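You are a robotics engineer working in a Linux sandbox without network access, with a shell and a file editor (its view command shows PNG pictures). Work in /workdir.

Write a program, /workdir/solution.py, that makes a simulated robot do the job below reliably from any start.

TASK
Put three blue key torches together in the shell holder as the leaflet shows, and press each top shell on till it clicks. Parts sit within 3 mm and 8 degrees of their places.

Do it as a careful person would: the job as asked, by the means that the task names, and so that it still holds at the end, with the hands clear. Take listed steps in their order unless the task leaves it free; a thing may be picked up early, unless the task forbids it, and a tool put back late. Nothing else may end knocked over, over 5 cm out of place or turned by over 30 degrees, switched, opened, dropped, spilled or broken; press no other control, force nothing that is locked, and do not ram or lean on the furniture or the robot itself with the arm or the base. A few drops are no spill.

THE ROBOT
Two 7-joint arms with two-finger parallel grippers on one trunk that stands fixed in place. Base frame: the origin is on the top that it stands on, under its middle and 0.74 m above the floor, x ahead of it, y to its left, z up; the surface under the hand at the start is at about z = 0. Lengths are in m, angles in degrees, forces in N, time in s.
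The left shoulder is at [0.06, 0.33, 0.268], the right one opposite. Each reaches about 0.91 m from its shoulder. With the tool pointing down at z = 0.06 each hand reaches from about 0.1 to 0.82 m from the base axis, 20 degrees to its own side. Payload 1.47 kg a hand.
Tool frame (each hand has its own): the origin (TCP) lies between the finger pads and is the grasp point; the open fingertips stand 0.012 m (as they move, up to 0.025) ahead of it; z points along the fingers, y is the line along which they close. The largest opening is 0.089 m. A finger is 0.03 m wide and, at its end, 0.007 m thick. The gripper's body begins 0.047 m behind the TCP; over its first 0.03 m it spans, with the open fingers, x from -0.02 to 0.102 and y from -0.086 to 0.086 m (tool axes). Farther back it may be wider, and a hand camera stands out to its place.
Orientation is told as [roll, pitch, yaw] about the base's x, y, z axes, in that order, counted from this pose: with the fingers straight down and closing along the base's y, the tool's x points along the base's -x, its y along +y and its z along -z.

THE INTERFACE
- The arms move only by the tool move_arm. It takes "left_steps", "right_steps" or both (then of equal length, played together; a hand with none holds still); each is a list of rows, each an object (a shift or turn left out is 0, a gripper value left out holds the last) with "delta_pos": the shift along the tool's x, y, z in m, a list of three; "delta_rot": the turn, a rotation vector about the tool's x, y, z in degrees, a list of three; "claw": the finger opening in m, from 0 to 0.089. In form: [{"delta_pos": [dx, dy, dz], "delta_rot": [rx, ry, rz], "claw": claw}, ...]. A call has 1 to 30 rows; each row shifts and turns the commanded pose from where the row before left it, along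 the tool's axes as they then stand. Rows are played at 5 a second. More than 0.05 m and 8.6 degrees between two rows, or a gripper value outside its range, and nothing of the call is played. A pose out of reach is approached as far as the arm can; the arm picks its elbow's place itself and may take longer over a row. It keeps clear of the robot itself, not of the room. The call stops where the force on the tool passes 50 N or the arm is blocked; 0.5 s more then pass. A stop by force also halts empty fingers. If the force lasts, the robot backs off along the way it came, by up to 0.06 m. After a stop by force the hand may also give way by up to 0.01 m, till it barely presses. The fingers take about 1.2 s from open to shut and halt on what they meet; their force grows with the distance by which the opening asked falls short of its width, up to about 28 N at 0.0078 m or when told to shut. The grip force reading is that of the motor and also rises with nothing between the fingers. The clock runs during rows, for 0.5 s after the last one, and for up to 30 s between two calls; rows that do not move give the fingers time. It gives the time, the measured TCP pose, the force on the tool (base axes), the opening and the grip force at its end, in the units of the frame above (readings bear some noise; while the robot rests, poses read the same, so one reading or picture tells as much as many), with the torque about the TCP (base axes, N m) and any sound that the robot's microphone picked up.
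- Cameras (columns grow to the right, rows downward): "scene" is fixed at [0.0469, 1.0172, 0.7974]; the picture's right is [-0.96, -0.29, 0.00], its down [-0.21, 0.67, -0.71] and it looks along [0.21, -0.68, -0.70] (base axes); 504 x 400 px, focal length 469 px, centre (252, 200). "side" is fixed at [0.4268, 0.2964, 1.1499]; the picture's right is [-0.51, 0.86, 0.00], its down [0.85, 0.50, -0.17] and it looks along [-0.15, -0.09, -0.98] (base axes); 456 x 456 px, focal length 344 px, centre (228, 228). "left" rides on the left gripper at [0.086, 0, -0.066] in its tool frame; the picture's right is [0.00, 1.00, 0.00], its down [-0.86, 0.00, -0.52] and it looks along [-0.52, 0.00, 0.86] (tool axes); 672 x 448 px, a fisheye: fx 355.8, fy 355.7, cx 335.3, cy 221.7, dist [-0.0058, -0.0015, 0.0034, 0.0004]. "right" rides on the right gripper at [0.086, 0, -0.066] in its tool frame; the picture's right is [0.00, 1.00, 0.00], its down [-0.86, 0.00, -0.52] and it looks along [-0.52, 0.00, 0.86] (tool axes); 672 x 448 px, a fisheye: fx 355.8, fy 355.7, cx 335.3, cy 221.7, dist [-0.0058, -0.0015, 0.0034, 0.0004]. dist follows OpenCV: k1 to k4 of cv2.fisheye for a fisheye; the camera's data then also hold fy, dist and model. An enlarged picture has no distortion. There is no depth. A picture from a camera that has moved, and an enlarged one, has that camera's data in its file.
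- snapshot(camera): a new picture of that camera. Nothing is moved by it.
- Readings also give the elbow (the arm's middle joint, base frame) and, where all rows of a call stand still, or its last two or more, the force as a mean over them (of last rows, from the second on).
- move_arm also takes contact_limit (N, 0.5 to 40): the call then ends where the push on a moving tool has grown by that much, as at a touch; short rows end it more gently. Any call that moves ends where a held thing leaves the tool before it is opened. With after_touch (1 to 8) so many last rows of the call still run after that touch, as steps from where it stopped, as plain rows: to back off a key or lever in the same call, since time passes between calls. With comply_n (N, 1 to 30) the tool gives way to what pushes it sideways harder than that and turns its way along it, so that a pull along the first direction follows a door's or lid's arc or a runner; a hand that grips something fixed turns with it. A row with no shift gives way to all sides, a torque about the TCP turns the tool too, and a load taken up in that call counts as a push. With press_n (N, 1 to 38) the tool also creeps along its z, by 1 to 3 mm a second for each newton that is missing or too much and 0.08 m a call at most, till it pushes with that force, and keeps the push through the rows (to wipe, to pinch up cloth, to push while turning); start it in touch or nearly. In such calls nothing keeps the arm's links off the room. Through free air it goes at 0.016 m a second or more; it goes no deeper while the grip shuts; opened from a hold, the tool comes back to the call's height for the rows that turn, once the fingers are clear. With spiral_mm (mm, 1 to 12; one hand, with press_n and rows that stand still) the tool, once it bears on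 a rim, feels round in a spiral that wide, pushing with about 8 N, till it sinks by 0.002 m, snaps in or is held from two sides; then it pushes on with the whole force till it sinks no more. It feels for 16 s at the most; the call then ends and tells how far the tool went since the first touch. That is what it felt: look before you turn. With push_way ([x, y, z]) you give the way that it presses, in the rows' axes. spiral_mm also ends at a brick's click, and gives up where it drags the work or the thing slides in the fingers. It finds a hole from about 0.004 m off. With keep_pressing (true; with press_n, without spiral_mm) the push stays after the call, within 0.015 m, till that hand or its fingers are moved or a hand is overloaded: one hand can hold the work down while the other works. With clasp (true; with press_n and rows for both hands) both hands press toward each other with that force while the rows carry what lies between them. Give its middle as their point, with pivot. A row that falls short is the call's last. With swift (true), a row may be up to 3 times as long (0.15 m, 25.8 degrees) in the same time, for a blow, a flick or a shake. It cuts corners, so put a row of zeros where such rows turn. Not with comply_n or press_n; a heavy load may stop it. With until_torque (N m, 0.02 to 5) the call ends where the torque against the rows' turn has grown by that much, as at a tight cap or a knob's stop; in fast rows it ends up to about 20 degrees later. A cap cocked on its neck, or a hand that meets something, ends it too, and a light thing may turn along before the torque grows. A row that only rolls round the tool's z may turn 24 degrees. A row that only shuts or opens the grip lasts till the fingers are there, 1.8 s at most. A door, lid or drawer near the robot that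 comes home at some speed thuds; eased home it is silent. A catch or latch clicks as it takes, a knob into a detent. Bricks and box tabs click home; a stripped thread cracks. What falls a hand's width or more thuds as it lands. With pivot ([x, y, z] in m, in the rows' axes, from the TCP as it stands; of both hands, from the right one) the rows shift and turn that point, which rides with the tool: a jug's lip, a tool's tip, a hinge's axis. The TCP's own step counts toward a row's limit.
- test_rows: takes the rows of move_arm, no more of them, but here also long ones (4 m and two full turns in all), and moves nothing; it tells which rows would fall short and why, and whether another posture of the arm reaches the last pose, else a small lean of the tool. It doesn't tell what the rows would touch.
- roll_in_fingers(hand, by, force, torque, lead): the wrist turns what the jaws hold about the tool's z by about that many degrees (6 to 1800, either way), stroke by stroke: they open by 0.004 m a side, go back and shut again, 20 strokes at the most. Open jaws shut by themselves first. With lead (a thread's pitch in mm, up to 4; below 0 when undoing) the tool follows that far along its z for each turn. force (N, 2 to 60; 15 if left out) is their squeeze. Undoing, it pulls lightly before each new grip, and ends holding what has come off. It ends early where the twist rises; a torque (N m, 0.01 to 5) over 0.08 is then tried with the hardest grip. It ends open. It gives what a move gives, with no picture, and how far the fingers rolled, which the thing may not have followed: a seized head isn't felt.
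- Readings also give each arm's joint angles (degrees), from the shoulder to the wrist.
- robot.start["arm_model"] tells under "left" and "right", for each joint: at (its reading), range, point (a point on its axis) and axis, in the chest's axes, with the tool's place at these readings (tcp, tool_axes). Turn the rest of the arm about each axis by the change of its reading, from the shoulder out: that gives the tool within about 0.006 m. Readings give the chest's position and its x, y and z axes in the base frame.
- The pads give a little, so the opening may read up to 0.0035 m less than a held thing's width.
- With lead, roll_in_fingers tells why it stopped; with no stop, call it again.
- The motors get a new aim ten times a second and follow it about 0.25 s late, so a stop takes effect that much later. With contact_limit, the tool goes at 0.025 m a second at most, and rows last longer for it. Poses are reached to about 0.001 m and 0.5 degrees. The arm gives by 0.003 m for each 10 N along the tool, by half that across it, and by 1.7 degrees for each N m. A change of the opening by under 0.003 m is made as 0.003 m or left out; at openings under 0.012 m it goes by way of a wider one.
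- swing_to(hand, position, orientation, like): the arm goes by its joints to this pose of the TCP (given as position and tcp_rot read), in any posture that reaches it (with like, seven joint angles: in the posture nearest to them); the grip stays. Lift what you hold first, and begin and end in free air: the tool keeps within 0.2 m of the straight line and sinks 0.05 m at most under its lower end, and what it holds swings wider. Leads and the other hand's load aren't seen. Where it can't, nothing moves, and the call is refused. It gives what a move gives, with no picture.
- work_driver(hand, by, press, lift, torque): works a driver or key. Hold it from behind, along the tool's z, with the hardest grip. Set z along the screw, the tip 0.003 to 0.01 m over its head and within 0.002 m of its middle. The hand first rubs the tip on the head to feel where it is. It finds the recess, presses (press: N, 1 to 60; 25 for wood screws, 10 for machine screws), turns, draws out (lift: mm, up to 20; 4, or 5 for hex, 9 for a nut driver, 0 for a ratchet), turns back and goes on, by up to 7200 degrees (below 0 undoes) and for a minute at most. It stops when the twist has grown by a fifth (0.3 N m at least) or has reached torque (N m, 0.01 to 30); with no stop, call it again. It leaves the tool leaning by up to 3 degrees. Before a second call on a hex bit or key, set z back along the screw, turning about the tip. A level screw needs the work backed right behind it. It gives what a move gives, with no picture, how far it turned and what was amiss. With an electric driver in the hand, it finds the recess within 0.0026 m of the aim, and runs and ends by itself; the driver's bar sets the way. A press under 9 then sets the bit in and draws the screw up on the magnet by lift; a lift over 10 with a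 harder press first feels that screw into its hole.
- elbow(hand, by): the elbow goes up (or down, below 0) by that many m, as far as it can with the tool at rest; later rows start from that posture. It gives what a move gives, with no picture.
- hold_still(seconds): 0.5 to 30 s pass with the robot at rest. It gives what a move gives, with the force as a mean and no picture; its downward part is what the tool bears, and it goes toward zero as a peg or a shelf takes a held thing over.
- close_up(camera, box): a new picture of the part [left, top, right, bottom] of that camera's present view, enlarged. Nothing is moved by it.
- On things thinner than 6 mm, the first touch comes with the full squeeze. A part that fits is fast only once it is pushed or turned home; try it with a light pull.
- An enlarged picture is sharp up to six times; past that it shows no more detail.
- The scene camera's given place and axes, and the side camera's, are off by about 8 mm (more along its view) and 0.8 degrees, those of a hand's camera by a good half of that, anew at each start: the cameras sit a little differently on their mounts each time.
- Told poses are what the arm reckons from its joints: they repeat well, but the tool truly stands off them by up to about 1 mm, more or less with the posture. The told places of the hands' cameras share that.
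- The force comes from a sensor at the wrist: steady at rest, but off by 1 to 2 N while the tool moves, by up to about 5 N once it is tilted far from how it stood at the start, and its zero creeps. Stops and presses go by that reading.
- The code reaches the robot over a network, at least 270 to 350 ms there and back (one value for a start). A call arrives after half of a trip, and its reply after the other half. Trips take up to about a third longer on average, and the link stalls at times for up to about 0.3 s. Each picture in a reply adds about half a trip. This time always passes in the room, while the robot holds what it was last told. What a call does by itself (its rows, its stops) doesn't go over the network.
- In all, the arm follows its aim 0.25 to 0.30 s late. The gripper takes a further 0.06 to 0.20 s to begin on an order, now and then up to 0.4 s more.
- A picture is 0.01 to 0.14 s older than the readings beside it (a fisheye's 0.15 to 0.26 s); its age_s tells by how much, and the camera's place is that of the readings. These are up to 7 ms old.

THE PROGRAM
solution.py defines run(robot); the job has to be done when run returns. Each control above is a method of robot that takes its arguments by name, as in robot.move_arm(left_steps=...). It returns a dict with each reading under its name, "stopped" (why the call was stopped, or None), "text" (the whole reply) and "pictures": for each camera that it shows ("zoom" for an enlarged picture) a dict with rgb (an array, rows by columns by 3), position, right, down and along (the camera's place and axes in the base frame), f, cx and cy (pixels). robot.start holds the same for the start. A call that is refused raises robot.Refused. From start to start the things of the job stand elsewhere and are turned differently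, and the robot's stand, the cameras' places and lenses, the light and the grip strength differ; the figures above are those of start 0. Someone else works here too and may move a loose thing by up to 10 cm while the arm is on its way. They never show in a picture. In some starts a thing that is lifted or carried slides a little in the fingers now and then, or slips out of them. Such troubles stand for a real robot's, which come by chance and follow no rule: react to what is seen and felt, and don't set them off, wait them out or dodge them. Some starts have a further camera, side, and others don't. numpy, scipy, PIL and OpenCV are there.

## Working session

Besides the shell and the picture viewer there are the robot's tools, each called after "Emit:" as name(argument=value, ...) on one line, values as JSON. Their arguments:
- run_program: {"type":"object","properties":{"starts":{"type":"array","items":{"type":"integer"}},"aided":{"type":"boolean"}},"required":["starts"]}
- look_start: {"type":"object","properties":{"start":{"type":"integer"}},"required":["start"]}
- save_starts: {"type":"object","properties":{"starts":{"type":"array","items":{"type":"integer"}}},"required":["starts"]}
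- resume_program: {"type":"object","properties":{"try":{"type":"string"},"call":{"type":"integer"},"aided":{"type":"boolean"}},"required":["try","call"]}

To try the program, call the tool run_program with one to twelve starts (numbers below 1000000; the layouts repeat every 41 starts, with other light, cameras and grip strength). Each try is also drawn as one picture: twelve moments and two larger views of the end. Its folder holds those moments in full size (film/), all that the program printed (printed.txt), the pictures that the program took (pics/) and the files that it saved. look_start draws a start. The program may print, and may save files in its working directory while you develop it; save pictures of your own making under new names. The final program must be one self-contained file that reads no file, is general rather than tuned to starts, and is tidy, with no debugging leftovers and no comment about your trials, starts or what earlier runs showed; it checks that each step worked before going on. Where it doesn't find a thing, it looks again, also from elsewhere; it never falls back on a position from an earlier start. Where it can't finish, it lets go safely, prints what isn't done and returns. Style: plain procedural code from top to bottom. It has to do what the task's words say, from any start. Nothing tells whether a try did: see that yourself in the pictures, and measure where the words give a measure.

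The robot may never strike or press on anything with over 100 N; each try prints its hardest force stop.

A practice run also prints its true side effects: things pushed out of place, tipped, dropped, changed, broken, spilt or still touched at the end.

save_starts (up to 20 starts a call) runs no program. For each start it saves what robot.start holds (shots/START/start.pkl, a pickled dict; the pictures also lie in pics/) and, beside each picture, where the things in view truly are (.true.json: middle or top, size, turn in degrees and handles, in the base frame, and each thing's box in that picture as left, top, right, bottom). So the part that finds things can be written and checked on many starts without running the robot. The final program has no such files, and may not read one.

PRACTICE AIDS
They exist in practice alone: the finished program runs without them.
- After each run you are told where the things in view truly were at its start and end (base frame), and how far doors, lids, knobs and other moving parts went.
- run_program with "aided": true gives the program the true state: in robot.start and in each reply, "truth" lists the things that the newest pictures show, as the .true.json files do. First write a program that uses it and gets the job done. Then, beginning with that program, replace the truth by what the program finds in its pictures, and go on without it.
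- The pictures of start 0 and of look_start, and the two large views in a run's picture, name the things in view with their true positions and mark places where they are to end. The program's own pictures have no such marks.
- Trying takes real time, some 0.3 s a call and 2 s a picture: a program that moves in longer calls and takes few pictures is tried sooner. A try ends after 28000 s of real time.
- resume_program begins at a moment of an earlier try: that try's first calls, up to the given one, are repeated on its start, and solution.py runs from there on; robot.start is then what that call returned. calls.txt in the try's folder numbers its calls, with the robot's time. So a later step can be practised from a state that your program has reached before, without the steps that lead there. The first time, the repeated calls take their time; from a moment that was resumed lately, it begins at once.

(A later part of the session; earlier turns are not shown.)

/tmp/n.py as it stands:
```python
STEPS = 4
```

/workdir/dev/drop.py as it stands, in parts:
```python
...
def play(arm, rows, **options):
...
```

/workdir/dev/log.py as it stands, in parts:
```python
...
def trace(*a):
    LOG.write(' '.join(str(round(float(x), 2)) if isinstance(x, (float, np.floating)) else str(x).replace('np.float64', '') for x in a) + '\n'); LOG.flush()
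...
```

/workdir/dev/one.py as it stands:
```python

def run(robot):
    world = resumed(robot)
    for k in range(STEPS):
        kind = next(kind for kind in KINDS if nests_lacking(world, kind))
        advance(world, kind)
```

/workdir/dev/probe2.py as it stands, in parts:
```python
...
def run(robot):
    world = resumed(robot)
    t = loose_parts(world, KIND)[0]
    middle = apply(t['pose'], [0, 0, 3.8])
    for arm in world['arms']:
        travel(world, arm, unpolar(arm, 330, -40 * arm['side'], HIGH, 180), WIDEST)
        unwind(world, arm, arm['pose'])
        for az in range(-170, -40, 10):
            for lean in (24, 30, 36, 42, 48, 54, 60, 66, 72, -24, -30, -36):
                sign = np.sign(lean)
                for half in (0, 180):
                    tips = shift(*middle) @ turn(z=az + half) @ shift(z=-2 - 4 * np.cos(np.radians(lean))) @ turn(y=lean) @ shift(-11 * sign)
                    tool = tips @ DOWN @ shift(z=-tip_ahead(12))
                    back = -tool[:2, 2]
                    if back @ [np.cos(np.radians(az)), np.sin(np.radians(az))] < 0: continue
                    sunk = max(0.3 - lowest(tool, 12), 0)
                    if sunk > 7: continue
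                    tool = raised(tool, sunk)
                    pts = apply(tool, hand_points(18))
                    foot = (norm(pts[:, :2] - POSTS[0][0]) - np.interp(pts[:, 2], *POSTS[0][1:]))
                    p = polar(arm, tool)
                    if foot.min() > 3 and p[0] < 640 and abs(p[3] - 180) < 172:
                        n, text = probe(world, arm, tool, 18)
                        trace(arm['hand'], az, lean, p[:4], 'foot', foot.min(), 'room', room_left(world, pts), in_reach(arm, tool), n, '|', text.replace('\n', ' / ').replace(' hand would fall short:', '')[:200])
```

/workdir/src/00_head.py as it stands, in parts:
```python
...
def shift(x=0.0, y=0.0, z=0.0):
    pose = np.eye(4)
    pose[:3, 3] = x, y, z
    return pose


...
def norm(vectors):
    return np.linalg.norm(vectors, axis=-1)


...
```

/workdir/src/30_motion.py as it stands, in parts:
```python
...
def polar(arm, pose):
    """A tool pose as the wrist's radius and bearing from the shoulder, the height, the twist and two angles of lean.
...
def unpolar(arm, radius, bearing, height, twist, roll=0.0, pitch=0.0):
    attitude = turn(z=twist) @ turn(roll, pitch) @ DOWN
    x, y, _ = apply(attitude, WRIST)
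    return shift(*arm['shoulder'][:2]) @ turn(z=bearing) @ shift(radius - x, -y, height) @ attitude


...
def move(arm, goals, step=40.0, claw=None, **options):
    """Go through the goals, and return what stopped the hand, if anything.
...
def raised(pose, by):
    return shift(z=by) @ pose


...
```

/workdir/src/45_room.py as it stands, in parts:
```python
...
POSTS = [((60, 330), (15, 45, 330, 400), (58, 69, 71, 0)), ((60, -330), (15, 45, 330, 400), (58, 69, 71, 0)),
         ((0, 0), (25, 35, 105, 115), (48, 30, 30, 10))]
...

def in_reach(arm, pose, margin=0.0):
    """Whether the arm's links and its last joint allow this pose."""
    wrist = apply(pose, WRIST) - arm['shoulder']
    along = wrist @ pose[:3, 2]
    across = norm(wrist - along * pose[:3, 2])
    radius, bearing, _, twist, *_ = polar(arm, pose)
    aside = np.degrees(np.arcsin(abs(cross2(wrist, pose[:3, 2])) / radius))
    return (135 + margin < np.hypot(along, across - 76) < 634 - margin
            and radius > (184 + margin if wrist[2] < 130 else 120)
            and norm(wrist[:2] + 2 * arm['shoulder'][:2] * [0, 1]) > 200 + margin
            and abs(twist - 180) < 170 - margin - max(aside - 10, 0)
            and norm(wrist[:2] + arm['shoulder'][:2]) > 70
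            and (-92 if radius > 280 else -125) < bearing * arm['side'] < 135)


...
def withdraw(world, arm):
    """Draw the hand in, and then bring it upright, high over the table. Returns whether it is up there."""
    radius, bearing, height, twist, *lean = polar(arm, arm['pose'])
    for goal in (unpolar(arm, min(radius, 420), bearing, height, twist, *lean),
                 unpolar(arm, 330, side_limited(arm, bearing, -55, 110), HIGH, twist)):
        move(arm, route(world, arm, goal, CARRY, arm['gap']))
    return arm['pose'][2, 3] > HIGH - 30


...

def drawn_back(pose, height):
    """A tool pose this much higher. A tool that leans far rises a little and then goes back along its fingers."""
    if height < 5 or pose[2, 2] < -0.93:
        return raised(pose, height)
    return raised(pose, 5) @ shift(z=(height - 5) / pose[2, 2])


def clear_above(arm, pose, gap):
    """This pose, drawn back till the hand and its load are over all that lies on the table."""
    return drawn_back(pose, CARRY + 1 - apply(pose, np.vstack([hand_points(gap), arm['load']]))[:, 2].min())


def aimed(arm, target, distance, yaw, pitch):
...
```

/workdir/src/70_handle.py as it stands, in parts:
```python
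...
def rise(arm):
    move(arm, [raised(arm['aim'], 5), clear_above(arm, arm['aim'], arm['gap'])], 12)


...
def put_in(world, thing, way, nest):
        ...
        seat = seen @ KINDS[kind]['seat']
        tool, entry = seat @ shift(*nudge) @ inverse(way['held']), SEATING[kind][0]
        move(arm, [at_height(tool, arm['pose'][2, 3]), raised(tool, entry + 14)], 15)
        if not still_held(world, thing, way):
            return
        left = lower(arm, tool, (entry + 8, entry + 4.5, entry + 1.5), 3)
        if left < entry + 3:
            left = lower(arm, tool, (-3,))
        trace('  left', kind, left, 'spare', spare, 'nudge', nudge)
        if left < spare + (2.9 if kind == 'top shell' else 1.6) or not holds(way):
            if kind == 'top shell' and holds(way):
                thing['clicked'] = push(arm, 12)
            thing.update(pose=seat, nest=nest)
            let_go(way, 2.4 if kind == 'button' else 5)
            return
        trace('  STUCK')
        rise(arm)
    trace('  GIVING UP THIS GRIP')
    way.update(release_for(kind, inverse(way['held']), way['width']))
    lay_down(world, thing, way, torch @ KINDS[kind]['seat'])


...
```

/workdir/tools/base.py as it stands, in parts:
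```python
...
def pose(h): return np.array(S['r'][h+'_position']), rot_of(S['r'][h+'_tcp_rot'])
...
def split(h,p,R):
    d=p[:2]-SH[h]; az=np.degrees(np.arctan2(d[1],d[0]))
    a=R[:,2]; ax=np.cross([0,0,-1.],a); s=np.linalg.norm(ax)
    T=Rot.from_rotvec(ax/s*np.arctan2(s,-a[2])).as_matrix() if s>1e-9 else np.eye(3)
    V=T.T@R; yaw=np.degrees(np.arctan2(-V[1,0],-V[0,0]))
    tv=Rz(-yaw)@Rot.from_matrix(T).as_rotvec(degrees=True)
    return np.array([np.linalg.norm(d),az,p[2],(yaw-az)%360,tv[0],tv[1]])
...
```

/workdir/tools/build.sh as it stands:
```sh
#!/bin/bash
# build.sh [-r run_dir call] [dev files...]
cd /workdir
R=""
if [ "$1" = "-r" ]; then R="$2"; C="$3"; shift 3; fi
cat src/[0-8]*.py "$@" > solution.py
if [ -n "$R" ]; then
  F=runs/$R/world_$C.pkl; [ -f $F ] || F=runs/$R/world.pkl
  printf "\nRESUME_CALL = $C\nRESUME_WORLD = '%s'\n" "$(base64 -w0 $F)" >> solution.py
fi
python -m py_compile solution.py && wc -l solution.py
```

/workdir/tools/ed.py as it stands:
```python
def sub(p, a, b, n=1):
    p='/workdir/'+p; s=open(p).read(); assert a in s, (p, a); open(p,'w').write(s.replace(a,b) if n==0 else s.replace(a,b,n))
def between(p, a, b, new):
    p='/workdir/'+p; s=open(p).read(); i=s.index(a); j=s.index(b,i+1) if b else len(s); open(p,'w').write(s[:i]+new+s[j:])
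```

```bash
cd /workdir; sed 's/the arm would meet the robot.s body/BODY/; s/ hand would fall short//' runs/043_start12/log.txt | cut -c1-220 | head -60
```

```text
   asked left [235.51 -95.82  29.34 188.34   0.53 -36.  ] 11.9 17.98 10.54 every row is in reach
button to 2 left price 10.54 relay
[0]   look button left [ 27.61 246.84  -0.51   0.2    0.02  92.21] moved [ 0.33 -0.44 -0.07 -0.36 -0.32 -0.47] [0.87, 0.87, 0.45]
    lower 5 [ 0.28 -0.03  4.86] [-0.25 -0.09  0.25] [ 0.   0.1 -0.2] 18.0
      >> stopped in row 5 (left hand): the force on the tool changed by as much as was asked; the commanded pose now lies on the row's line, as far along as the tool got []
    lower -9 [ 0.48 -0.13  0.06] [-0.25 -0.09  0.25] [ 0.8 -0.2  1.3] 18.3
  gripped 0.31 11.7 [ 0.61 -0.31  0.31] [-0.62 -0.13 -0.04]
      >> None ["left hand out of reach, approached as far as the arm can: row 2 (row 2: BODY; short by 0.005 m and 0.0 degrees)"]
      >> None ["left hand out of reach, approached as far as the arm can: row 1 (row 1: BODY; short by 0.019 m and 0.0 degrees)"]
  unwind left fell short [57.2, -21.8, 46.7, 171.4, 23.3, 63.9, -9.1] [349.68  13.19  78.75 211.68   0.   -36.2 ]
      >> None ["left hand out of reach, approached as far as the arm can: row 1 (row 1: BODY; short by 0.039 m and 0.0 degrees)"]
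      >> None ["left hand out of reach, approached as far as the arm can: row 1 (row 1: BODY; short by 0.02 m and 0.0 degrees)"]
      >> None ["left hand out of reach, approached as far as the arm can: row 1 (row 1: BODY; short by 0.019 m and 0.0 degrees)"]
  FELL SHORT left [349.68  13.19  78.75 211.68   0.   -36.2 ] [57.2, -21.8, 46.7, 171.4, 23.3, 63.9, -9.1] ((280.97219743521447), (132.72306605317456)) fell short
  STOP FAILED
      >> None ["left hand out of reach, approached as far as the arm can: row 1 (row 1: BODY; short by 0.005 m and 0.0 degrees)"]
      >> None ["left hand out of reach, approached as far as the arm can: row 1 (row 1: BODY; short by 0.019 m and 0.0 degrees)"]
  unwind left fell short [57.2, -21.8, 46.7, 171.4, 23.3, 63.9, -9.1] [397.23  -7.3   78.75 187.16   0.   -36.2 ]
      >> None ["left hand out of reach, approached as far as the arm can: row 1 (row 1: BODY; short by 0.039 m and 0.0 degrees)"]
      >> None ["left hand out of reach, approached as far as the arm can: row 1 (row 1: BODY; short by 0.02 m and 0.0 degrees)"]
      >> None ["left hand out of reach, approached as far as the arm can: row 1 (row 1: BODY; short by 0.019 m and 0.0 degrees)"]
  FELL SHORT left [397.23  -7.3   78.75 187.16   0.   -36.2 ] [57.2, -21.8, 46.7, 171.4, 23.3, 63.9, -9.1] ((286.42232102515413), (87.72311077393574)) fell short
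  STOP FAILED
      >> None ["left hand out of reach, approached as far as the arm can: row 1 (row 1: BODY; short by 0.005 m and 0.0 degrees)"]
      >> None ["left hand out of reach, approached as far as the arm can: row 1 (row 1: BODY; short by 0.019 m and 0.0 degrees)"]
  unwind left fell short [57.2, -21.8, 46.7, 171.4, 23.3, 63.9, -9.1] [341.17 -78.24  78.75 168.11   0.   -36.2 ]
      >> None ["left hand out of reach, approached as far as the arm can: row 1 (row 1: BODY; short by 0.039 m and 0.0 degrees)"]
      >> None ["left hand out of reach, approached as far as the arm can: row 1 (row 1: BODY; short by 0.02 m and 0.0 degrees)"]
      >> None ["left hand out of reach, approached as far as the arm can: row 1 (row 1: BODY; short by 0.019 m and 0.0 degrees)"]
  FELL SHORT left [341.17 -78.24  78.75 168.11   0.   -36.2 ] [57.2, -21.8, 46.7, 171.4, 23.3, 63.9, -9.1] ((145.69895076831259), (2.3383410436681915)) fell short
  STOP FAILED
      >> None ["left hand out of reach, approached as far as the arm can: row 1 (row 1: BODY; short by 0.005 m and 0.0 degrees)"]
      >> None ["left hand out of reach, approached as far as the arm can: row 1 (row 1: BODY; short by 0.019 m and 0.0 degrees)"]
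  unwind left fell short [57.2, -21.8, 46.7, 171.4, 23.3, 63.9, -9.1] [345.8  -75.    78.75 164.86   0.   -36.2 ]
      >> None ["left hand out of reach, approached as far as the arm can: row 1 (row 1: BODY; short by 0.039 m and 0.0 degrees)"]
      >> None ["left hand out of reach, approached as far as the arm can: row 1 (row 1: BODY; short by 0.02 m and 0.0 degrees)"]
      >> None ["left hand out of reach, approached as far as the arm can: row 1 (row 1: BODY; short by 0.019 m and 0.0 degrees)"]
  FELL SHORT left [345.8  -75.    78.75 164.86   0.   -36.2 ] [57.2, -21.8, 46.7, 171.4, 23.3, 63.9, -9.1] ((160.37156004975006), (2.3383410436681915)) fell short
  STOP FAILED
      >> None ["left hand out of reach, approached as far as the arm can: row 1 (row 1: BODY; short by 0.005 m and 0.0 degrees)"]
      >> None ["left hand out of reach, approached as far as the arm can: row 1 (row 1: BODY; short by 0.019 m and 0.0 degrees)"]
  unwind left fell short [57.2, -21.8, 46.7, 171.4, 23.3, 63.9, -9.1] [269.43 -95.64  78.73 187.8   -0.09 -36.3 ]
      >> None ["left hand out of reach, approached as far as the arm can: row 1 (row 1: BODY; short by 0.039 m and 0.0 degrees)"]
      >> None ["left hand out of reach, approached as far as the arm can: row 1 (row 1: BODY; short by 0.02 m and 0.0 degrees)"]
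      >> None ["left hand out of reach, approached as far as the arm can: row 1 (row 1: BODY; short by 0.019 m and 0.0 degrees)"]
  FELL SHORT left [269.43 -95.64  78.73 187.8   -0.09 -36.3 ] [57.2, -21.8, 46.7, 171.4, 23.3, 63.9, -9.1] ((49.50417105678548), (0.09999999999999892)) fell short
  laid button [ 27.96 243.93   9.49   0.26   0.08  92.27]
  opened 16.8 [0.4  0.02 0.47]
      >> None ["left hand out of reach, approached as far as the arm can: row 1 (row 1: BODY; short by 0.005 m and 0.0 degrees)"]
=== saved at call 455 cpu 1.88
   asked left [238.31 -96.09  39.24 188.29   0.23 -36.  ] 11.9 17.93 13.86 left: row 1 (row 1: BODY; short by 0.038 m and 0.0 degrees; no clear posture reaches the last pose from her
   asked left [ 242.48 -114.78   39.24  176.98    0.23  -36.  ] 11.9 19.32 10.87 left: row 1 (row 1: BODY; short by 0.038 m and 0.0 degrees; no clear posture reaches the last pose from her
      >> None ["left hand out of reach, approached as far as the arm can: row 1 (row 1: BODY; short by 0.038 m and 0.0 degrees)"]
      >> None ["left hand out of reach, approached as far as the arm can: row 1 (row 1: BODY; short by 0.038 m and 0.0 degrees)"]
      >> None ["left hand out of reach, approached as far as the arm can: row 1 (row 1: BODY; short by 0.038 m and 0.0 degrees)"]
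  PARK FELL SHORT [57.2, -21.8, 46.7, 171.4, 23.3, 63.9, -9.1]
      >> None ["left hand out of reach, approached as far as the arm can: row 1 (row 1: BODY; short by 0.038 m and 0.0 degrees)"]
      >> None ["left hand out of reach, approached as far as the arm can: row 1 (row 1: BODY; short by 0.038 m and 0.0 degrees)"]
      >> None ["left hand out of reach, approached as far as the arm can: row 1 (row 1: BODY; short by 0.038 m and 0.0 degrees)"]
   asked right [354.62  87.37  36.26 194.78  -0.25  58.  ] 11.9 18.7 12.2 right: row 20, 21, 22, 23, 24, 25, 26, 27 (row 20: the arm would meet the other arm; short by 0.036 m and 4.0 degrees; no clear posture re
```

```bash
cd /workdir; python - <<'E'
exec(open('tools/ed.py').read())
between('src/45_room.py', "def drawn_back", "def clear_above", '''def drawn_back(pose, height):
    """A tool pose this much higher. A tool that leans far rises a little and then goes back along its fingers.

    Beside a foot, whose margin bulges upward, it backs away more flatly at first.
    """
    if height < 5 or pose[2, 2] < -0.93:
        return raised(pose, height)
    flatter = min(height - 5, 9) * (norm(from_post(pose)) < 135)
    return raised(pose @ shift(z=(height - 5 + flatter) / pose[2, 2]), 5 - flatter)


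''')
sub('src/45_room.py', '''def in_reach(arm''', '''def from_post(pose):
    """The level step to this pose from the nearest foot or post."""
    return min((pose[:2, 3] - place for place, _, _ in POSTS), key=norm)


def in_reach(arm''')
sub('src/45_room.py', '''    radius, bearing, height, twist, *lean = polar(arm, arm['pose'])
    for goal in (unpolar(arm, min(radius, 420)''', '''    away = from_post(arm['pose'])
    if norm(away) < 135:
        move(arm, [shift(*25 * away / norm(away), 2) @ arm['pose']], 10)
    radius, bearing, height, twist, *lean = polar(arm, arm['pose'])
    for goal in (unpolar(arm, min(radius, 420)''')
sub('src/70_handle.py', '''    move(arm, [raised(arm['aim'], 5), clear_above(arm, arm['aim'], arm['gap'])], 12)
''', '''    move(arm, [drawn_back(arm['aim'], 5), drawn_back(arm['aim'], 14), clear_above(arm, arm['aim'], arm['gap'])], 12)
''')
E
echo "STEPS = 3" > /tmp/n.py; tools/build.sh -r 033_start12 416 dev/log.py /tmp/n.py dev/one.py
```

```text
1887 solution.py
```

Emit:
resume_program(try="033_start12", call=416)

```text
start 12: the program ran to its end; ended at 984 s after 52 calls; force stops 0; side effects: none; picture: runs/044_start12/film.png
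truly, at the start (base frame, m): bottom shell middle [0.292, 0.316, 0.01], turned -19.0 degrees; cell module middle [0.383, 0.472, 0.009], turned 39.0 degrees; lamp reflector middle [0.093, 0.001, 0.011], turned 86.0 degrees; large button middle [0.453, 0.059, 0.004], turned 74.0 degrees; swivel ring middle [0.276, -0.064, 0.013], turned -1.0 degrees; bottom shell middle [0.288, 0.452, 0.01], turned -66.0 degrees; cell module middle [0.209, 0.559, 0.009], turned -120.0 degrees; lamp reflector middle [0.173, 0.181, 0.012], turned -108.0 degrees; large button middle [0.203, 0.391, 0.004], turned -164.0 degrees; swivel ring middle [0.275, -0.12, 0.013], turned -1.0 degrees; bottom shell middle [0.411, 0.531, 0.01], turned -3.0 degrees; cell module middle [0.438, 0.233, 0.009], turned -135.0 degrees; lamp reflector middle [0.148, -0.038, 0.012], turned 24.0 degrees; swivel ring middle [0.274, -0.176, 0.013], turned -1.0 degrees; top shell middle [0.155, -0.194, 0.008], turned -109.0 degrees; top shell middle [0.458, -0.199, 0.008], turned 175.0 degrees
truly, at the end (base frame, m): bottom shell middle [0.335, 0.122, 0.018], turned 1.0 degrees; cell module middle [0.328, 0.036, 0.024], turned 1.0 degrees; lamp reflector middle [0.365, 0.2, 0.024], turned 0.0 degrees; large button middle [0.343, 0.135, 0.024], turned -39.0 degrees; swivel ring middle [0.276, -0.064, 0.013], turned -1.0 degrees; bottom shell middle [0.335, 0.042, 0.018], turned 1.0 degrees; cell module middle [0.327, 0.117, 0.024], turned 0.0 degrees; lamp reflector middle [0.365, 0.119, 0.024], turned 0.0 degrees; large button middle [0.343, 0.055, 0.024], turned -38.0 degrees; swivel ring middle [0.275, -0.12, 0.013], turned -1.0 degrees; bottom shell middle [0.334, 0.203, 0.018], turned 0.0 degrees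; cell module middle [0.327, 0.197, 0.024], turned -1.0 degrees; lamp reflector middle [0.366, 0.04, 0.024], turned 1.0 degrees; large button middle [0.342, 0.216, 0.024], turned -39.0 degrees; swivel ring middle [0.274, -0.176, 0.013], turned -1.0 degrees; top shell middle [0.155, -0.194, 0.008], turned -109.0 degrees
```

```bash
cd /workdir; sed 's/the arm would meet the robot.s body/BODY/; s/ hand would fall short//' runs/044_start12/log.txt | grep -v "force on the tool changed" | cut -c1-220 | head -50
```

```text
   asked left [ 240.56 -114.69   29.34  177.2     0.53  -36.  ] 11.9 25.27 9.92 left: row 26, 27 (row 26: BODY; short by 0.006 m and 0.0 degrees; no clear posture reaches the last pose fr
   asked right [373.52  81.52  26.36 210.88  -0.59  58.  ] 11.9 19.1 11.91 right: row 25, 26 (row 25: joint 1, 2 at its end (1 is at the shoulder); short by 0.008 m and 0.0 degrees; another posture of the arm reac
button to 2 right price 11.91 relay
  unwind right None [161.4, -102.1, -109.9, 143.3, -136.0, 33.1, 27.7] [304.06  73.11  75.64 219.29  -0.59  58.  ]
[0]   look button right [ 26.64 246.28  -0.13  -0.22   0.4   92.74] moved [-0.18  0.55  0.3  -0.37  0.19  0.07] [0.81, 0.81, 0.26]
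      >> None ["right hand out of reach, approached as far as the arm can: row 8 (row 8: BODY; short by 0.004 m and 0.0 degrees)"]
      >> None ["right hand out of reach, approached as far as the arm can: row 1 (row 1: BODY; short by 0.004 m and 0.0 degrees)"]
    lower 5 [ 2.12 -3.16  6.25] [-0.22 -0.1  -0.05] [ 0.7 -0.2 -0.3] 19.2
    lower -9 [ 0.82 -1.96 -0.45] [-0.22 -0.1  -0.05] [ 0.5 -0.4  0.4] 19.2
  gripped -0.15 13.2 [ 0.63 -0.05  0.1 ] [ 0.02 -0.66 -0.25]
    lower 12 [ -0.12 -10.85  11.95] [-0.3   0.2  -0.12] [ 0.5 -0.2 -0.3] 13.2
    lower -6 [-0.42 -3.25 -0.35] [-0.38  0.2  -0.07] [ 0.2 -0.1  0.3] 13.2
  laid button [170.32 157.4   -0.06  -0.09  -0.65  69.17]
  opened 18.0 [ 0.4  -0.16 -0.08]
=== saved at call 441 cpu 1.77
button to 2 right price 0.0 
  unwind right None [106.9, 19.3, -30.8, 123.0, 14.9, 41.3, -23.7] [488.54  76.99  74.12 192.87  -0.    -0.  ]
[1]   look button right [170.49 157.54   1.31   0.49  -0.84  69.6 ] moved [ -2.46  -0.44   1.31  -0.23  -0.89 -20.27] [0.8, 0.8, 0.42]
=== saved at call 447 cpu 2.35
button to 2 right price 0.0 
[2]   look button right [170.57 156.89   0.73   0.61  -1.01  69.65] moved [-0.59 -0.3  -0.57  0.   -0.19  0.05] [0.83, 0.83, 0.41]
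    lower 5 [-0.14 -0.1   5.13] [ 0.17  0.1  -0.05] [ 0.1 -0.2  0.2] 24.0
    lower -9 [ 0.06  0.1  -1.97] [ 0.17  0.1  -0.05] [ 0.  -0.5  0.8] 24.0
  gripped -0.44 11.7 [ 0.02 -0.19  0.2 ] [-0.04  0.1  -0.07]
[3]   held [-0.52 -0.06  0.37 -0.44  0.91  0.31] 0.74 gap 11.7
  grip off 2.76 0.48 0.76
[4]   nest 2 [ 0.2   0.44 -0.03  0.07  0.08  0.06] 0.65
    lower 5.5 [-0.28 -0.03  5.24] [-0.11  0.09  0.26] [0.1 0.  0. ] 11.7
    lower -3 [0.12 0.87 1.94] [-0.11  0.19  0.26] [0.1 0.  0.8] 11.7
  left button 1.94 spare 2.76 nudge (0, 0)
  opened 14.1 [-0.42  0.11  1.16]
[5]   nest 2 [ 0.31 -0.7   0.8   0.07  0.01  0.18] 0.68
  check cell module [-0.6   0.66 -1.5   0.11 -0.01 -0.89] 0.8 
  check reflector [-0.26  0.57 -1.6   4.39 -0.64 -0.39] 0.78 
  check button [-0.41 -0.48 -0.33  0.03 -0.13 -0.94] 0.68 
=== saved at call 468 cpu 8.16
```

```bash
cd /workdir; echo "STEPS = 3" > /tmp/n.py; tools/build.sh -r 043_start12 455 dev/log.py /tmp/n.py dev/one.py; tail -3 runs/043_start12/calls.txt | cut -c1-200; grep -c . runs/043_start12/calls.txt
```

```text
1887 solution.py
486 949.4 s test_rows
487 949.7 s test_rows
488 950.0 s test_rows
488
```

Emit:
resume_program(try="043_start12", call=455)

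```text
start 12: the program ran to its end; ended at 1075 s after 66 calls; force stops 0; side effects: none; picture: runs/045_start12/film.png
truly, at the start (base frame, m): bottom shell middle [0.292, 0.316, 0.01], turned -19.0 degrees; cell module middle [0.383, 0.472, 0.009], turned 39.0 degrees; lamp reflector middle [0.093, 0.001, 0.011], turned 86.0 degrees; large button middle [0.453, 0.059, 0.004], turned 74.0 degrees; swivel ring middle [0.276, -0.064, 0.013], turned -1.0 degrees; bottom shell middle [0.288, 0.452, 0.01], turned -66.0 degrees; cell module middle [0.209, 0.559, 0.009], turned -120.0 degrees; lamp reflector middle [0.173, 0.181, 0.012], turned -108.0 degrees; large button middle [0.203, 0.391, 0.004], turned -164.0 degrees; swivel ring middle [0.275, -0.12, 0.013], turned -1.0 degrees; bottom shell middle [0.411, 0.531, 0.01], turned -3.0 degrees; cell module middle [0.438, 0.233, 0.009], turned -135.0 degrees; lamp reflector middle [0.148, -0.038, 0.012], turned 24.0 degrees; swivel ring middle [0.274, -0.176, 0.013], turned -1.0 degrees; top shell middle [0.155, -0.194, 0.008], turned -109.0 degrees; top shell middle [0.458, -0.199, 0.008], turned 175.0 degrees
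truly, at the end (base frame, m): bottom shell middle [0.335, 0.122, 0.018], turned 1.0 degrees; cell module middle [0.328, 0.036, 0.024], turned 1.0 degrees; lamp reflector middle [0.366, 0.199, 0.024], turned 1.0 degrees; swivel ring middle [0.276, -0.064, 0.013], turned -1.0 degrees; bottom shell middle [0.335, 0.042, 0.018], turned 1.0 degrees; cell module middle [0.327, 0.117, 0.024], turned 0.0 degrees; lamp reflector middle [0.365, 0.119, 0.024], turned 0.0 degrees; swivel ring middle [0.275, -0.12, 0.013], turned -1.0 degrees; bottom shell middle [0.335, 0.202, 0.018], turned 1.0 degrees; cell module middle [0.328, 0.196, 0.024], turned 1.0 degrees; lamp reflector middle [0.366, 0.04, 0.024], turned 1.0 degrees; large button middle [0.343, 0.215, 0.024], turned -39.0 degrees; swivel ring middle [0.274, -0.176, 0.013], turned -1.0 degrees; top shell middle [0.155, -0.194, 0.008], turned -109.0 degrees; top shell middle [0.458, -0.199, 0.008], turned 175.0 degrees; top shell middle [0.329, -0.298, 0.008], turned 151.0 degrees
```

```bash
cd /workdir; sed 's/the arm would meet the robot.s body/BODY/; s/ hand would fall short//' runs/045_start12/log.txt | grep -v "force on the tool changed" | cut -c1-220 | head -50
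```

```text
   asked right [369.89  81.66  36.26 210.49  -0.25  58.  ] 11.9 19.15 13.36 right: row 26, 27 (row 26: joint 1, 2 at its end (1 is at the shoulder); short by 0.005 m and 0.0 degrees; no clear posture reaches the la
   asked right [394.09  77.02  36.26 225.13  -0.25  58.  ] 11.9 19.42 14.28 right: row 26, 27 (row 26: BODY; short by 0.014 m and 0.0 degrees; no clear posture reaches the last pose f
   asked right [354.62  87.37  36.26 194.78  -0.25  58.  ] 11.9 18.7 15.44 every row is in reach
button to 2 right price 15.44 relay
  unwind right None [167.2, -100.3, -107.8, 147.0, -152.4, 44.9, 52.3] [288.26  83.8   75.56 198.35  -0.25  58.  ]
[0]   look button right [ 27.06 241.41   3.93  -0.89   1.7   92.34] moved [-2.49  0.98 -5.56  0.33  1.74  0.08] [0.67, 0.67, 0.38]
=== saved at call 468 cpu 1.52
   asked right [367.97  81.58  30.6  210.45  -0.65  58.  ] 11.9 19.12 9.8 right: row 8 (row 8: BODY; short by 0.013 m and 0.0 degrees; another posture of the arm reaches the last po
   asked left [235.59 -89.66  33.57 191.82   0.59 -36.  ] 11.9 18.69 10.03 every row is in reach
button to 2 left price 10.03 relay
[1]   look button left [ 27.33 243.5   -0.41   0.05   0.17  91.75] moved [ 2.19 -0.4  -4.27 -0.4  -1.55 -0.6 ] [0.84, 0.84, 0.37]
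    lower 5 [ 0.07 -0.1   4.92] [-0.09 -0.04 -0.05] [0.3 0.1 0.2] 18.9
    lower -9 [-0.03 -0.7  -0.08] [-0.15 -0.04 -0.13] [ 0.8 -0.1  1.2] 18.9
  gripped -0.04 12.0 [ 0.71 -0.16  0.32] [-0.23  0.5  -0.08]
    lower 12 [ 0.16 -5.81 11.85] [-0.22  0.43 -0.03] [ 0.4 -0.4  0.1] 12.0
    lower -6 [ 0.56 -1.21 -0.65] [-0.22  0.33 -0.03] [0.2 0.2 1.2] 12.0
  laid button [190.6  158.07  -0.43   0.07   0.5   80.33]
  opened 18.0 [0.18 0.09 1.11]
=== saved at call 487 cpu 2.62
button to 2 left price 0.0 
  unwind left None [24.9, -42.2, 40.5, 174.6, 37.2, 46.3, 119.3] [225.27 -54.76  74.12 324.63  -0.    -0.  ]
[2]   look button left [189.77 157.79   0.04   0.19  -0.44  88.94] moved [-2.21  0.27  0.04 -0.16 -0.4  -0.93] [0.84, 0.84, 0.52]
    lower 5 [-0.08 -0.71  5.44] [-0.04 -0.01 -0.06] [ 0.1 -0.1  0.6] 24.0
    lower -9 [ 1.02 -1.21 -1.66] [-0.14 -0.01  0.04] [0.1 0.1 0.9] 24.0
  gripped 0.12 11.7 [ 0.39 -0.2   0.74] [-0.98  0.79  0.44]
[3]   held [-0.16  1.12  0.17  0.17 -0.16 -0.34] 0.73 gap 11.7
  grip off 1.68 0.95 0.39
[4]   nest 2 [ 0.25 -0.11  0.15 -0.08  0.09 -0.12] 0.63
    lower 5.5 [0.61 0.13 5.46] [ 0.04 -0.02 -0.05] [ 0.4 -0.3  0.6] 11.7
    lower -3 [ 1.01 -0.37  3.46] [ 0.04  0.08 -0.05] [ 0.7 -0.4  0.7] 11.7
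  left button 3.46 spare 1.68 nudge (0, 0)
  STUCK
[5]   held [-0.09  0.01 -0.04  0.19  0.42  0.11] 0.75 gap 11.7
  grip off 1.71 1.02 0.32
[6]   nest 2 [ 0.61 -0.87  0.13 -0.06  0.01  0.35] 0.65
    lower 5.5 [0.11 0.07 5.63] [0.07 0.21 0.11] [ 0.6 -0.3  1.2] 11.7
    lower -3 [-0.29 -0.13  1.23] [0.07 0.21 0.11] [ 0.6 -0.2  1. ] 11.7
  left button 1.23 spare 1.71 nudge (0, 0.5)
  opened 14.1 [ 0.59 -0.19  1.7 ]
[7]   nest 2 [ 0.72 -1.82  0.47 -0.16  0.14  1.19] 0.7
  check cell module [-0.6   0.84 -1.62  0.4   0.03 -0.46] 0.78 
  check reflector [-0.35  0.52 -1.59  4.06 -0.55 -0.19] 0.72 
  check button [-0.1  -0.17 -0.16  0.24 -0.15 -1.79] 0.69 
=== saved at call 521 cpu 9.67
```

```bash
cd /workdir; awk '/saved at call 217/{f=1} f' runs/033_start13/log.txt | cut -c1-170 | head -130 | grep -v "lower 7.5\|grip off"; grep -c STUCK runs/02[5-9]*/log.txt runs/03[0-3]*/log.txt | grep -v ":0"
```

```text
=== saved at call 217 cpu 67.84
cell module to 2 left price 0.0 
[61]   look cell module left [390.86 360.34  -0.89   0.04   0.11   0.02] moved [ 0.96  0.51 -0.89  0.04  0.11 -0.06] [0.82, 0.82, 0.53]
    lower 5 [0.27 0.34 5.12] [0.36 0.11 0.02] [-0.1  0.  -0.3] 26.0
    lower 0 [-0.13  0.34  0.22] [-0.14  0.01  0.02] [ 0.  -0.1  0.1] 26.0
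  gripped 0.22 13.9 [-0.02  0.03  0.14] [-0.13  0.34  0.22]
[62]   held [0.11 0.35 0.55 0.66 0.61 0.52] 0.76 gap 13.9
[63]   nest 2 [ 1.33  0.19  0.41 -0.1   0.11  0.19] 0.65
    lower -3 [-0.03 -0.59  3.75] [ 0.02 -0.01  0.33] [-0.4  0.1 -0.3] 13.9
  left cell module 3.75 spare 0 nudge (0, 0)
  STUCK
[64]   held [-0.04  0.   -0.01 -0.02  0.12  0.  ] 0.74 gap 13.9
[65]   nest 2 [ 2.14 -0.68  0.63 -0.03  0.07  0.01] 0.65
    lower -3 [ 0.53 -0.19  4.55] [0.33 0.13 0.15] [ 0.3  0.  -0.4] 13.9
  left cell module 4.55 spare 0 nudge (0, 0.5)
  STUCK
[66]   held [ 0.01 -0.    0.   -0.01 -0.    0.  ] 0.75 gap 13.9
[67]   nest 2 [ 1.21 -0.84  0.37 -0.1   0.08 -0.09] 0.65
    lower -3 [-0.03  0.29  3.8 ] [-0.3   0.24 -0.14] [ 0.3  0.1 -0.7] 13.9
  left cell module 3.8 spare 0 nudge (0, -0.5)
  STUCK
[68]   held [ 0.   -0.   -0.01 -0.01  0.01 -0.01] 0.75 gap 13.9
[69]   nest 2 [ 1.24 -1.42  0.25 -0.03  0.14 -0.11] 0.65
    lower -3 [0.   0.12 4.  ] [-0.18 -0.01 -0.16] [-0.3  0.3 -0.3] 13.9
  left cell module 4.0 spare 0 nudge (0, 0)
  STUCK
[70]   held [ 0.    0.    0.01  0.02  0.03 -0.01] 0.75 gap 13.9
[71]   nest 2 [ 1.72 -1.32  0.14 -0.1   0.05 -0.07] 0.64
    lower -3 [ 0.31 -0.03  4.55] [-0.2   0.17 -0.11] [0.  0.1 0.1] 13.9
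  left cell module 4.55 spare 0 nudge (-0.7, 0)
  STUCK
[72]   held [ 0.01 -0.02  0.   -0.09 -0.02  0.02] 0.75 gap 13.9
[73]   nest 2 [ 0.99 -1.19  0.66 -0.13  0.13 -0.04] 0.65
    lower -3 [-0.23 -0.15  4.02] [ 0.24 -0.24  0.3 ] [0.  0.4 0. ] 13.9
  left cell module 4.02 spare 0 nudge (0.7, 0)
  STUCK
  GIVING UP THIS GRIP
    lower 12 [-0.2   0.13 11.64] [-0.02  0.03 -0.06] [ 0.   0.6 -0.2] 13.9
    lower -6 [ 0.2  -0.07 -0.46] [-0.02  0.03 -0.06] [0.1 0.4 0.4] 13.9
  laid cell module [370.11 359.75  -0.46  -0.02  -0.03   0.14]
  opened 19.2 [ 0.22  0.31 -0.11]
=== saved at call 285 cpu 74.66
cell module to 2 left price 0.0 
[74]   look cell module left [370.12 360.14  -0.52   0.08   0.16  -0.14] moved [ 0.22  0.31 -0.52  0.08  0.16 -0.22] [0.84, 0.84, 0.55]
    lower 5 [0.18 0.05 5.04] [ 0.02  0.06 -0.24] [ 0.3 -0.1 -0.4] 26.0
    lower 0 [-0.02  0.35  0.24] [ 0.02  0.06 -0.24] [ 0.1  0.5 -0.1] 26.0
  gripped 0.24 13.9 [0.34 0.02 0.  ] [-0.02  0.35  0.24]
[75]   held [-0.03  0.28  0.1   0.14  0.54  0.3 ] 0.75 gap 13.9
[76]   nest 2 [ 1.16 -1.    0.39 -0.11  0.07 -0.06] 0.64
    lower -3 [-0.11  0.1   4.01] [-0.14 -0.03  0.36] [ 0.5 -0.1 -0.3] 13.9
  left cell module 4.01 spare 0 nudge (0, 0)
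  STUCK
[77]   held [ 0.03  0.03  0.06  0.15  0.11 -0.03] 0.73 gap 13.9
[78]   nest 2 [ 1.18 -1.    0.17 -0.13  0.08 -0.07] 0.65
    lower -3 [-0.14  0.02  4.  ] [-0.17  0.27  0.08] [ 0.4  0.1 -0.4] 13.9
  left cell module 4.0 spare 0 nudge (0, 0.5)
  STUCK
[79]   held [ 0.02 -0.    0.02 -0.    0.   -0.  ] 0.73 gap 13.9
[80]   nest 2 [ 1.61 -1.14  0.82 -0.08  0.05 -0.18] 0.64
    lower -3 [ 0.08 -0.04  4.29] [ 0.29 -0.06 -0.13] [-0.5  0.6  0.3] 13.9
  left cell module 4.29 spare 0 nudge (0, -0.5)
  STUCK
[81]   held [-0.01  0.   -0.01 -0.01  0.03  0.01] 0.74 gap 13.9
[82]   nest 2 [ 1.3  -1.25  0.35 -0.09  0.09 -0.14] 0.64
    lower -3 [-0.03  0.47  4.34] [-0.01 -0.06  0.1 ] [-0.5  0.2  0.1] 13.9
  left cell module 4.34 spare 0 nudge (0, 0)
  STUCK
[83]   held [0.02 0.   0.03 0.02 0.01 0.  ] 0.73 gap 13.9
[84]   nest 2 [ 1.14 -1.38  0.64 -0.06  0.1  -0.1 ] 0.65
    lower -3 [-0.56 -0.57  3.97] [0.07 0.04 0.14] [ 0.1  0.  -0.1] 13.9
  left cell module 3.97 spare 0 nudge (-0.7, 0)
  STUCK
[85]   held [ 0.01 -0.    0.02 -0.01  0.01  0.01] 0.74 gap 13.9
[86]   nest 2 [ 0.65 -1.79  0.36 -0.04  0.06  0.57] 0.65
    lower -3 [-0.17  0.41 -0.6 ] [ 0.06 -0.21 -0.  ] [0.1 0.6 0.8] 13.9
  left cell module -0.6 spare 0 nudge (0.7, 0)
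  opened 19.2 [0.21 0.49 0.2 ]
[87]   nest 2 [ 1.38 -1.15  0.36 -0.12  0.08  0.45] 0.71
  check cell module [-0.45 -0.66 -1.29 -0.75 -0.1   0.17] 0.72 
=== saved at call 350 cpu 82.55
reflector to 0 left price 0.0 
[88]   look reflector left [ 202.87  168.93   10.87  -20.37   -1.84 -167.61] moved [ 0.37 -0.65 -0.2  -0.18  0.09 -0.23] [0.78, 0.78, 0.22]
    lower 5 [ 0.33 -0.48  5.38] [-0.28  0.05  0.14] [ 0.6  0.5 -0.3] 39.6
    lower 0 [-0.07 -0.08  0.28] [ 0.37 -0.15 -0.06] [ 0.3  0.7 -0.7] 39.6
  gripped 0.28 27.5 [ 0.36  0.57 -0.65] [-0.07  0.02  0.28]
[89]   held [ 0.03 -0.22  0.76 -0.27 -0.51  0.17] 0.82 gap 27.5
[90]   nest 0 [-0.09 -1.36  0.11 -0.13 -0.34  0.33] 0.68
    lower 9.5 [-0.54  0.15  9.31] [ 0.34  0.27 -0.41] [0.2 0.3 0. ] 27.5
    lower -3 [ 0.16 -0.15  2.01] [-0.07 -0.33  0.1 ] [0.7 0.3 0.5] 27.5
  left reflector 2.01 spare 1.98 nudge (0, 0)
  opened 32.5 [0.57 0.15 0.05]
[91]   nest 0 [-0.47 -0.7  -0.11 -0.03 -0.2   0.21] 0.7
  check cell module [ 0.97  0.4  -1.05  0.1  -0.35  0.15] 0.87 
  check reflector [ 0.31 -0.01 -1.15  2.16  0.06 -0.14] 0.73 
=== saved at call 370 cpu 87.92
reflector to 1 left price 0.01 relay
[92]   look reflector left [233.85 175.01  10.99  -4.48 -13.42 -38.1 ] moved [-0.36  0.37  0.28 -0.05  0.04 -0.14] [0.78, 0.78, 0.27]
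    lower 5 [0.02 0.35 4.87] [0.03 0.14 0.03] [ 0.3  0.1 -0.2] 39.9
    lower 0 [ 0.02 -0.15  0.27] [-0.07 -0.26  0.03] [ 0.4  0.5 -0.1] 39.9
  gripped 0.27 27.2 [0.33 0.25 0.11] [-0.18 -0.05  0.07]
    lower 12 [-0.03  0.16 11.99] [ 0.   -0.21 -0.42] [ 0.5  0.5 -0.1] 27.2
    lower -6 [-0.13  0.06 -0.81] [ 0.   -0.21 -0.12] [0.6 0.7 0.6] 27.2
  laid reflector [229.95 180.34  10.86   5.62 -13.32  44.99]
  opened 32.8 [0.67 0.47 0.07]
=== saved at call 384 cpu 89.3
runs/026_start11/log.txt:1
runs/026_start14/log.txt:1
runs/026_start3/log.txt:2
runs/032_start3/log.txt:2
runs/032_start4/log.txt:1
runs/033_start12/log.txt:2
runs/033_start13/log.txt:11
runs/033_start9/log.txt:3
```

```bash
cd /workdir; cat runs/02[5-9]*/log.txt runs/03[0-3]*/log.txt | grep "  left " | awk '{k=$2; v=($2=="button"||$2=="reflector")?$3:$4; s=($2=="button"||$2=="reflector")?$5:$6; d=v-s; n[k]++; if (d>(k=="top"?2.9:1.6)) b[k]++} END{for(k in n) print k, n[k], b[k]}'
```

```text
reflector 32 
cell 53 19
hand 9 
swivel 28 3
bottom 41 1
top 24 
button 26 
```

```bash
cd /workdir; python - <<'E'
exec(open('tools/ed.py').read())
sub('src/70_handle.py', """        trace('  left', kind, left, 'spare', spare, 'nudge', nudge)
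""", """        trace('  left', kind, left, 'spare', spare, 'nudge', nudge)
        if SPIRAL and spare + 1.6 < left < entry + 3 and kind == 'cell module':
            play(arm, [{}] * 5, press_n=SPIRAL[0], spiral_mm=SPIRAL[1])
            arm['aim'] = arm['pose']
            left = arm['pose'][2, 3] - tool[2, 3]
            trace('  SPIRAL', arm['pose'][:3, 3] - tool[:3, 3], arm['force'], [l for l in arm['text'].split('\\n') if ':' not in l[:28]])
""")
E
printf "STEPS = 1\nSPIRAL = (6, 3)\n" > /tmp/n.py; tools/build.sh -r 033_start13 217 dev/log.py /tmp/n.py dev/one.py
```

```text
1893 solution.py
```

Emit:
resume_program(try="033_start13", call=217)

```text
start 13: the program ran to its end; ended at 512 s after 21 calls; force stops 0; side effects: none; picture: runs/046_start13/film.png
truly, at the start (base frame, m): bottom shell middle [0.433, 0.399, 0.01], turned 65.0 degrees; cell module middle [0.494, 0.173, 0.009], turned -179.0 degrees; lamp reflector middle [0.203, 0.169, 0.012], turned -169.0 degrees; large button middle [0.3, 0.357, 0.004], turned 31.0 degrees; swivel ring middle [0.268, -0.029, 0.013], turned 0.0 degrees; bottom shell middle [0.259, 0.274, 0.01], turned -109.0 degrees; cell module middle [0.225, 0.406, 0.009], turned -108.0 degrees; lamp reflector middle [0.056, 0.06, 0.012], turned 10.0 degrees; large button middle [0.193, 0.048, 0.004], turned -114.0 degrees; swivel ring middle [0.268, -0.085, 0.013], turned 0.0 degrees; bottom shell middle [0.397, 0.58, 0.01], turned 100.0 degrees; cell module middle [0.589, 0.433, 0.009], turned 73.0 degrees; lamp reflector middle [0.234, 0.175, 0.012], turned -38.0 degrees; large button middle [0.167, 0.27, 0.004], turned 172.0 degrees; swivel ring middle [0.268, -0.141, 0.013], turned 0.0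 degrees; top shell middle [0.22, -0.254, 0.008], turned 157.0 degrees
truly, at the end (base frame, m): bottom shell middle [0.385, 0.092, 0.018], turned 0.0 degrees; cell module middle [0.377, 0.087, 0.024], turned 0.0 degrees; lamp reflector middle [0.203, 0.169, 0.012], turned -169.0 degrees; large button middle [0.3, 0.357, 0.004], turned 31.0 degrees; swivel ring middle [0.268, -0.029, 0.013], turned 0.0 degrees; bottom shell middle [0.385, 0.253, 0.018], turned 0.0 degrees; cell module middle [0.377, 0.166, 0.024], turned 0.0 degrees; lamp reflector middle [0.056, 0.06, 0.012], turned 10.0 degrees; large button middle [0.193, 0.048, 0.004], turned -114.0 degrees; swivel ring middle [0.268, -0.085, 0.013], turned 0.0 degrees; bottom shell middle [0.385, 0.172, 0.018], turned 1.0 degrees; cell module middle [0.377, 0.247, 0.024], turned 0.0 degrees; lamp reflector middle [0.234, 0.175, 0.012], turned -38.0 degrees; large button middle [0.167, 0.27, 0.004], turned 172.0 degrees; swivel ring middle [0.268, -0.141, 0.013], turned 0.0 degrees; top shell middle [0.22, -0.254, 0.008], turned 157.0 degrees
```

```bash
cd /workdir; cut -c1-520 runs/046_start13/log.txt | head -50
```

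```text
cell module to 2 left price 0.0 
[0]   look cell module left [390.9  360.1   -0.52   0.04   0.18   0.03] moved [ 1.    0.27 -0.52  0.04  0.18 -0.05] [0.84, 0.84, 0.55]
    lower 5 [ 0.19 -0.42  4.94] [ 0.06 -0.02  0.03] [ 0.  -0.2 -0.6] 26.0
    lower 0 [-0.51  0.18 -0.16] [ 0.06 -0.02  0.03] [0.  0.  0.2] 26.0
  gripped -0.16 13.9 [ 0.16 -0.06  0.22] [-0.51  0.08 -0.16]
[1]   held [0.12 0.08 0.27 0.29 0.63 0.63] 0.77 gap 13.9
  grip off 0 -0.78 0.93
[2]   nest 2 [ 1.33 -0.77  0.47 -0.11  0.1   0.07] 0.67
    lower 7.5 [0.19 0.24 7.4 ] [0.07 0.09 0.09] [ 0.3  0.4 -0.3] 13.9
      >> stopped in row 4 (left hand): the force on the tool changed by as much as was asked; the commanded pose now lies on the row's line, as far along as the tool got []
    lower -3 [-0.01  0.34  3.9 ] [ 0.17  0.09 -0.01] [-0.1  0.3 -0.1] 13.9
  left cell module 3.9 spare 0 nudge (0, 0)
      >> stopped in row 5 (left hand): it sank and bears again, or is held from two sides; the commanded pose is now the measured one ['stopped in row 5 (left hand): it sank and bears again, or is held from two sides; the commanded pose is now the measured one']
  SPIRAL [-1.21  0.04 -1.1 ] [-1.27  0.6   4.41] ["left joints allow a turn about the tool's z of: [190.0, -170.0]", 'the left tool went since the first touch: [-0.0013, -0.0001, -0.005]', 'stopped in row 5 (left hand): it sank and bears again, or is held from two sides; the commanded pose is now the measured one']
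  opened 19.2 [ 0.02 -0.07 -0.19]
[3]   nest 2 [ 0.97 -0.65  0.34 -0.14  0.17 -0.11] 0.69
  check cell module [-1.17  0.32 -1.26  0.67  0.01 -0.02] 0.72 
=== saved at call 238 cpu 3.35
```

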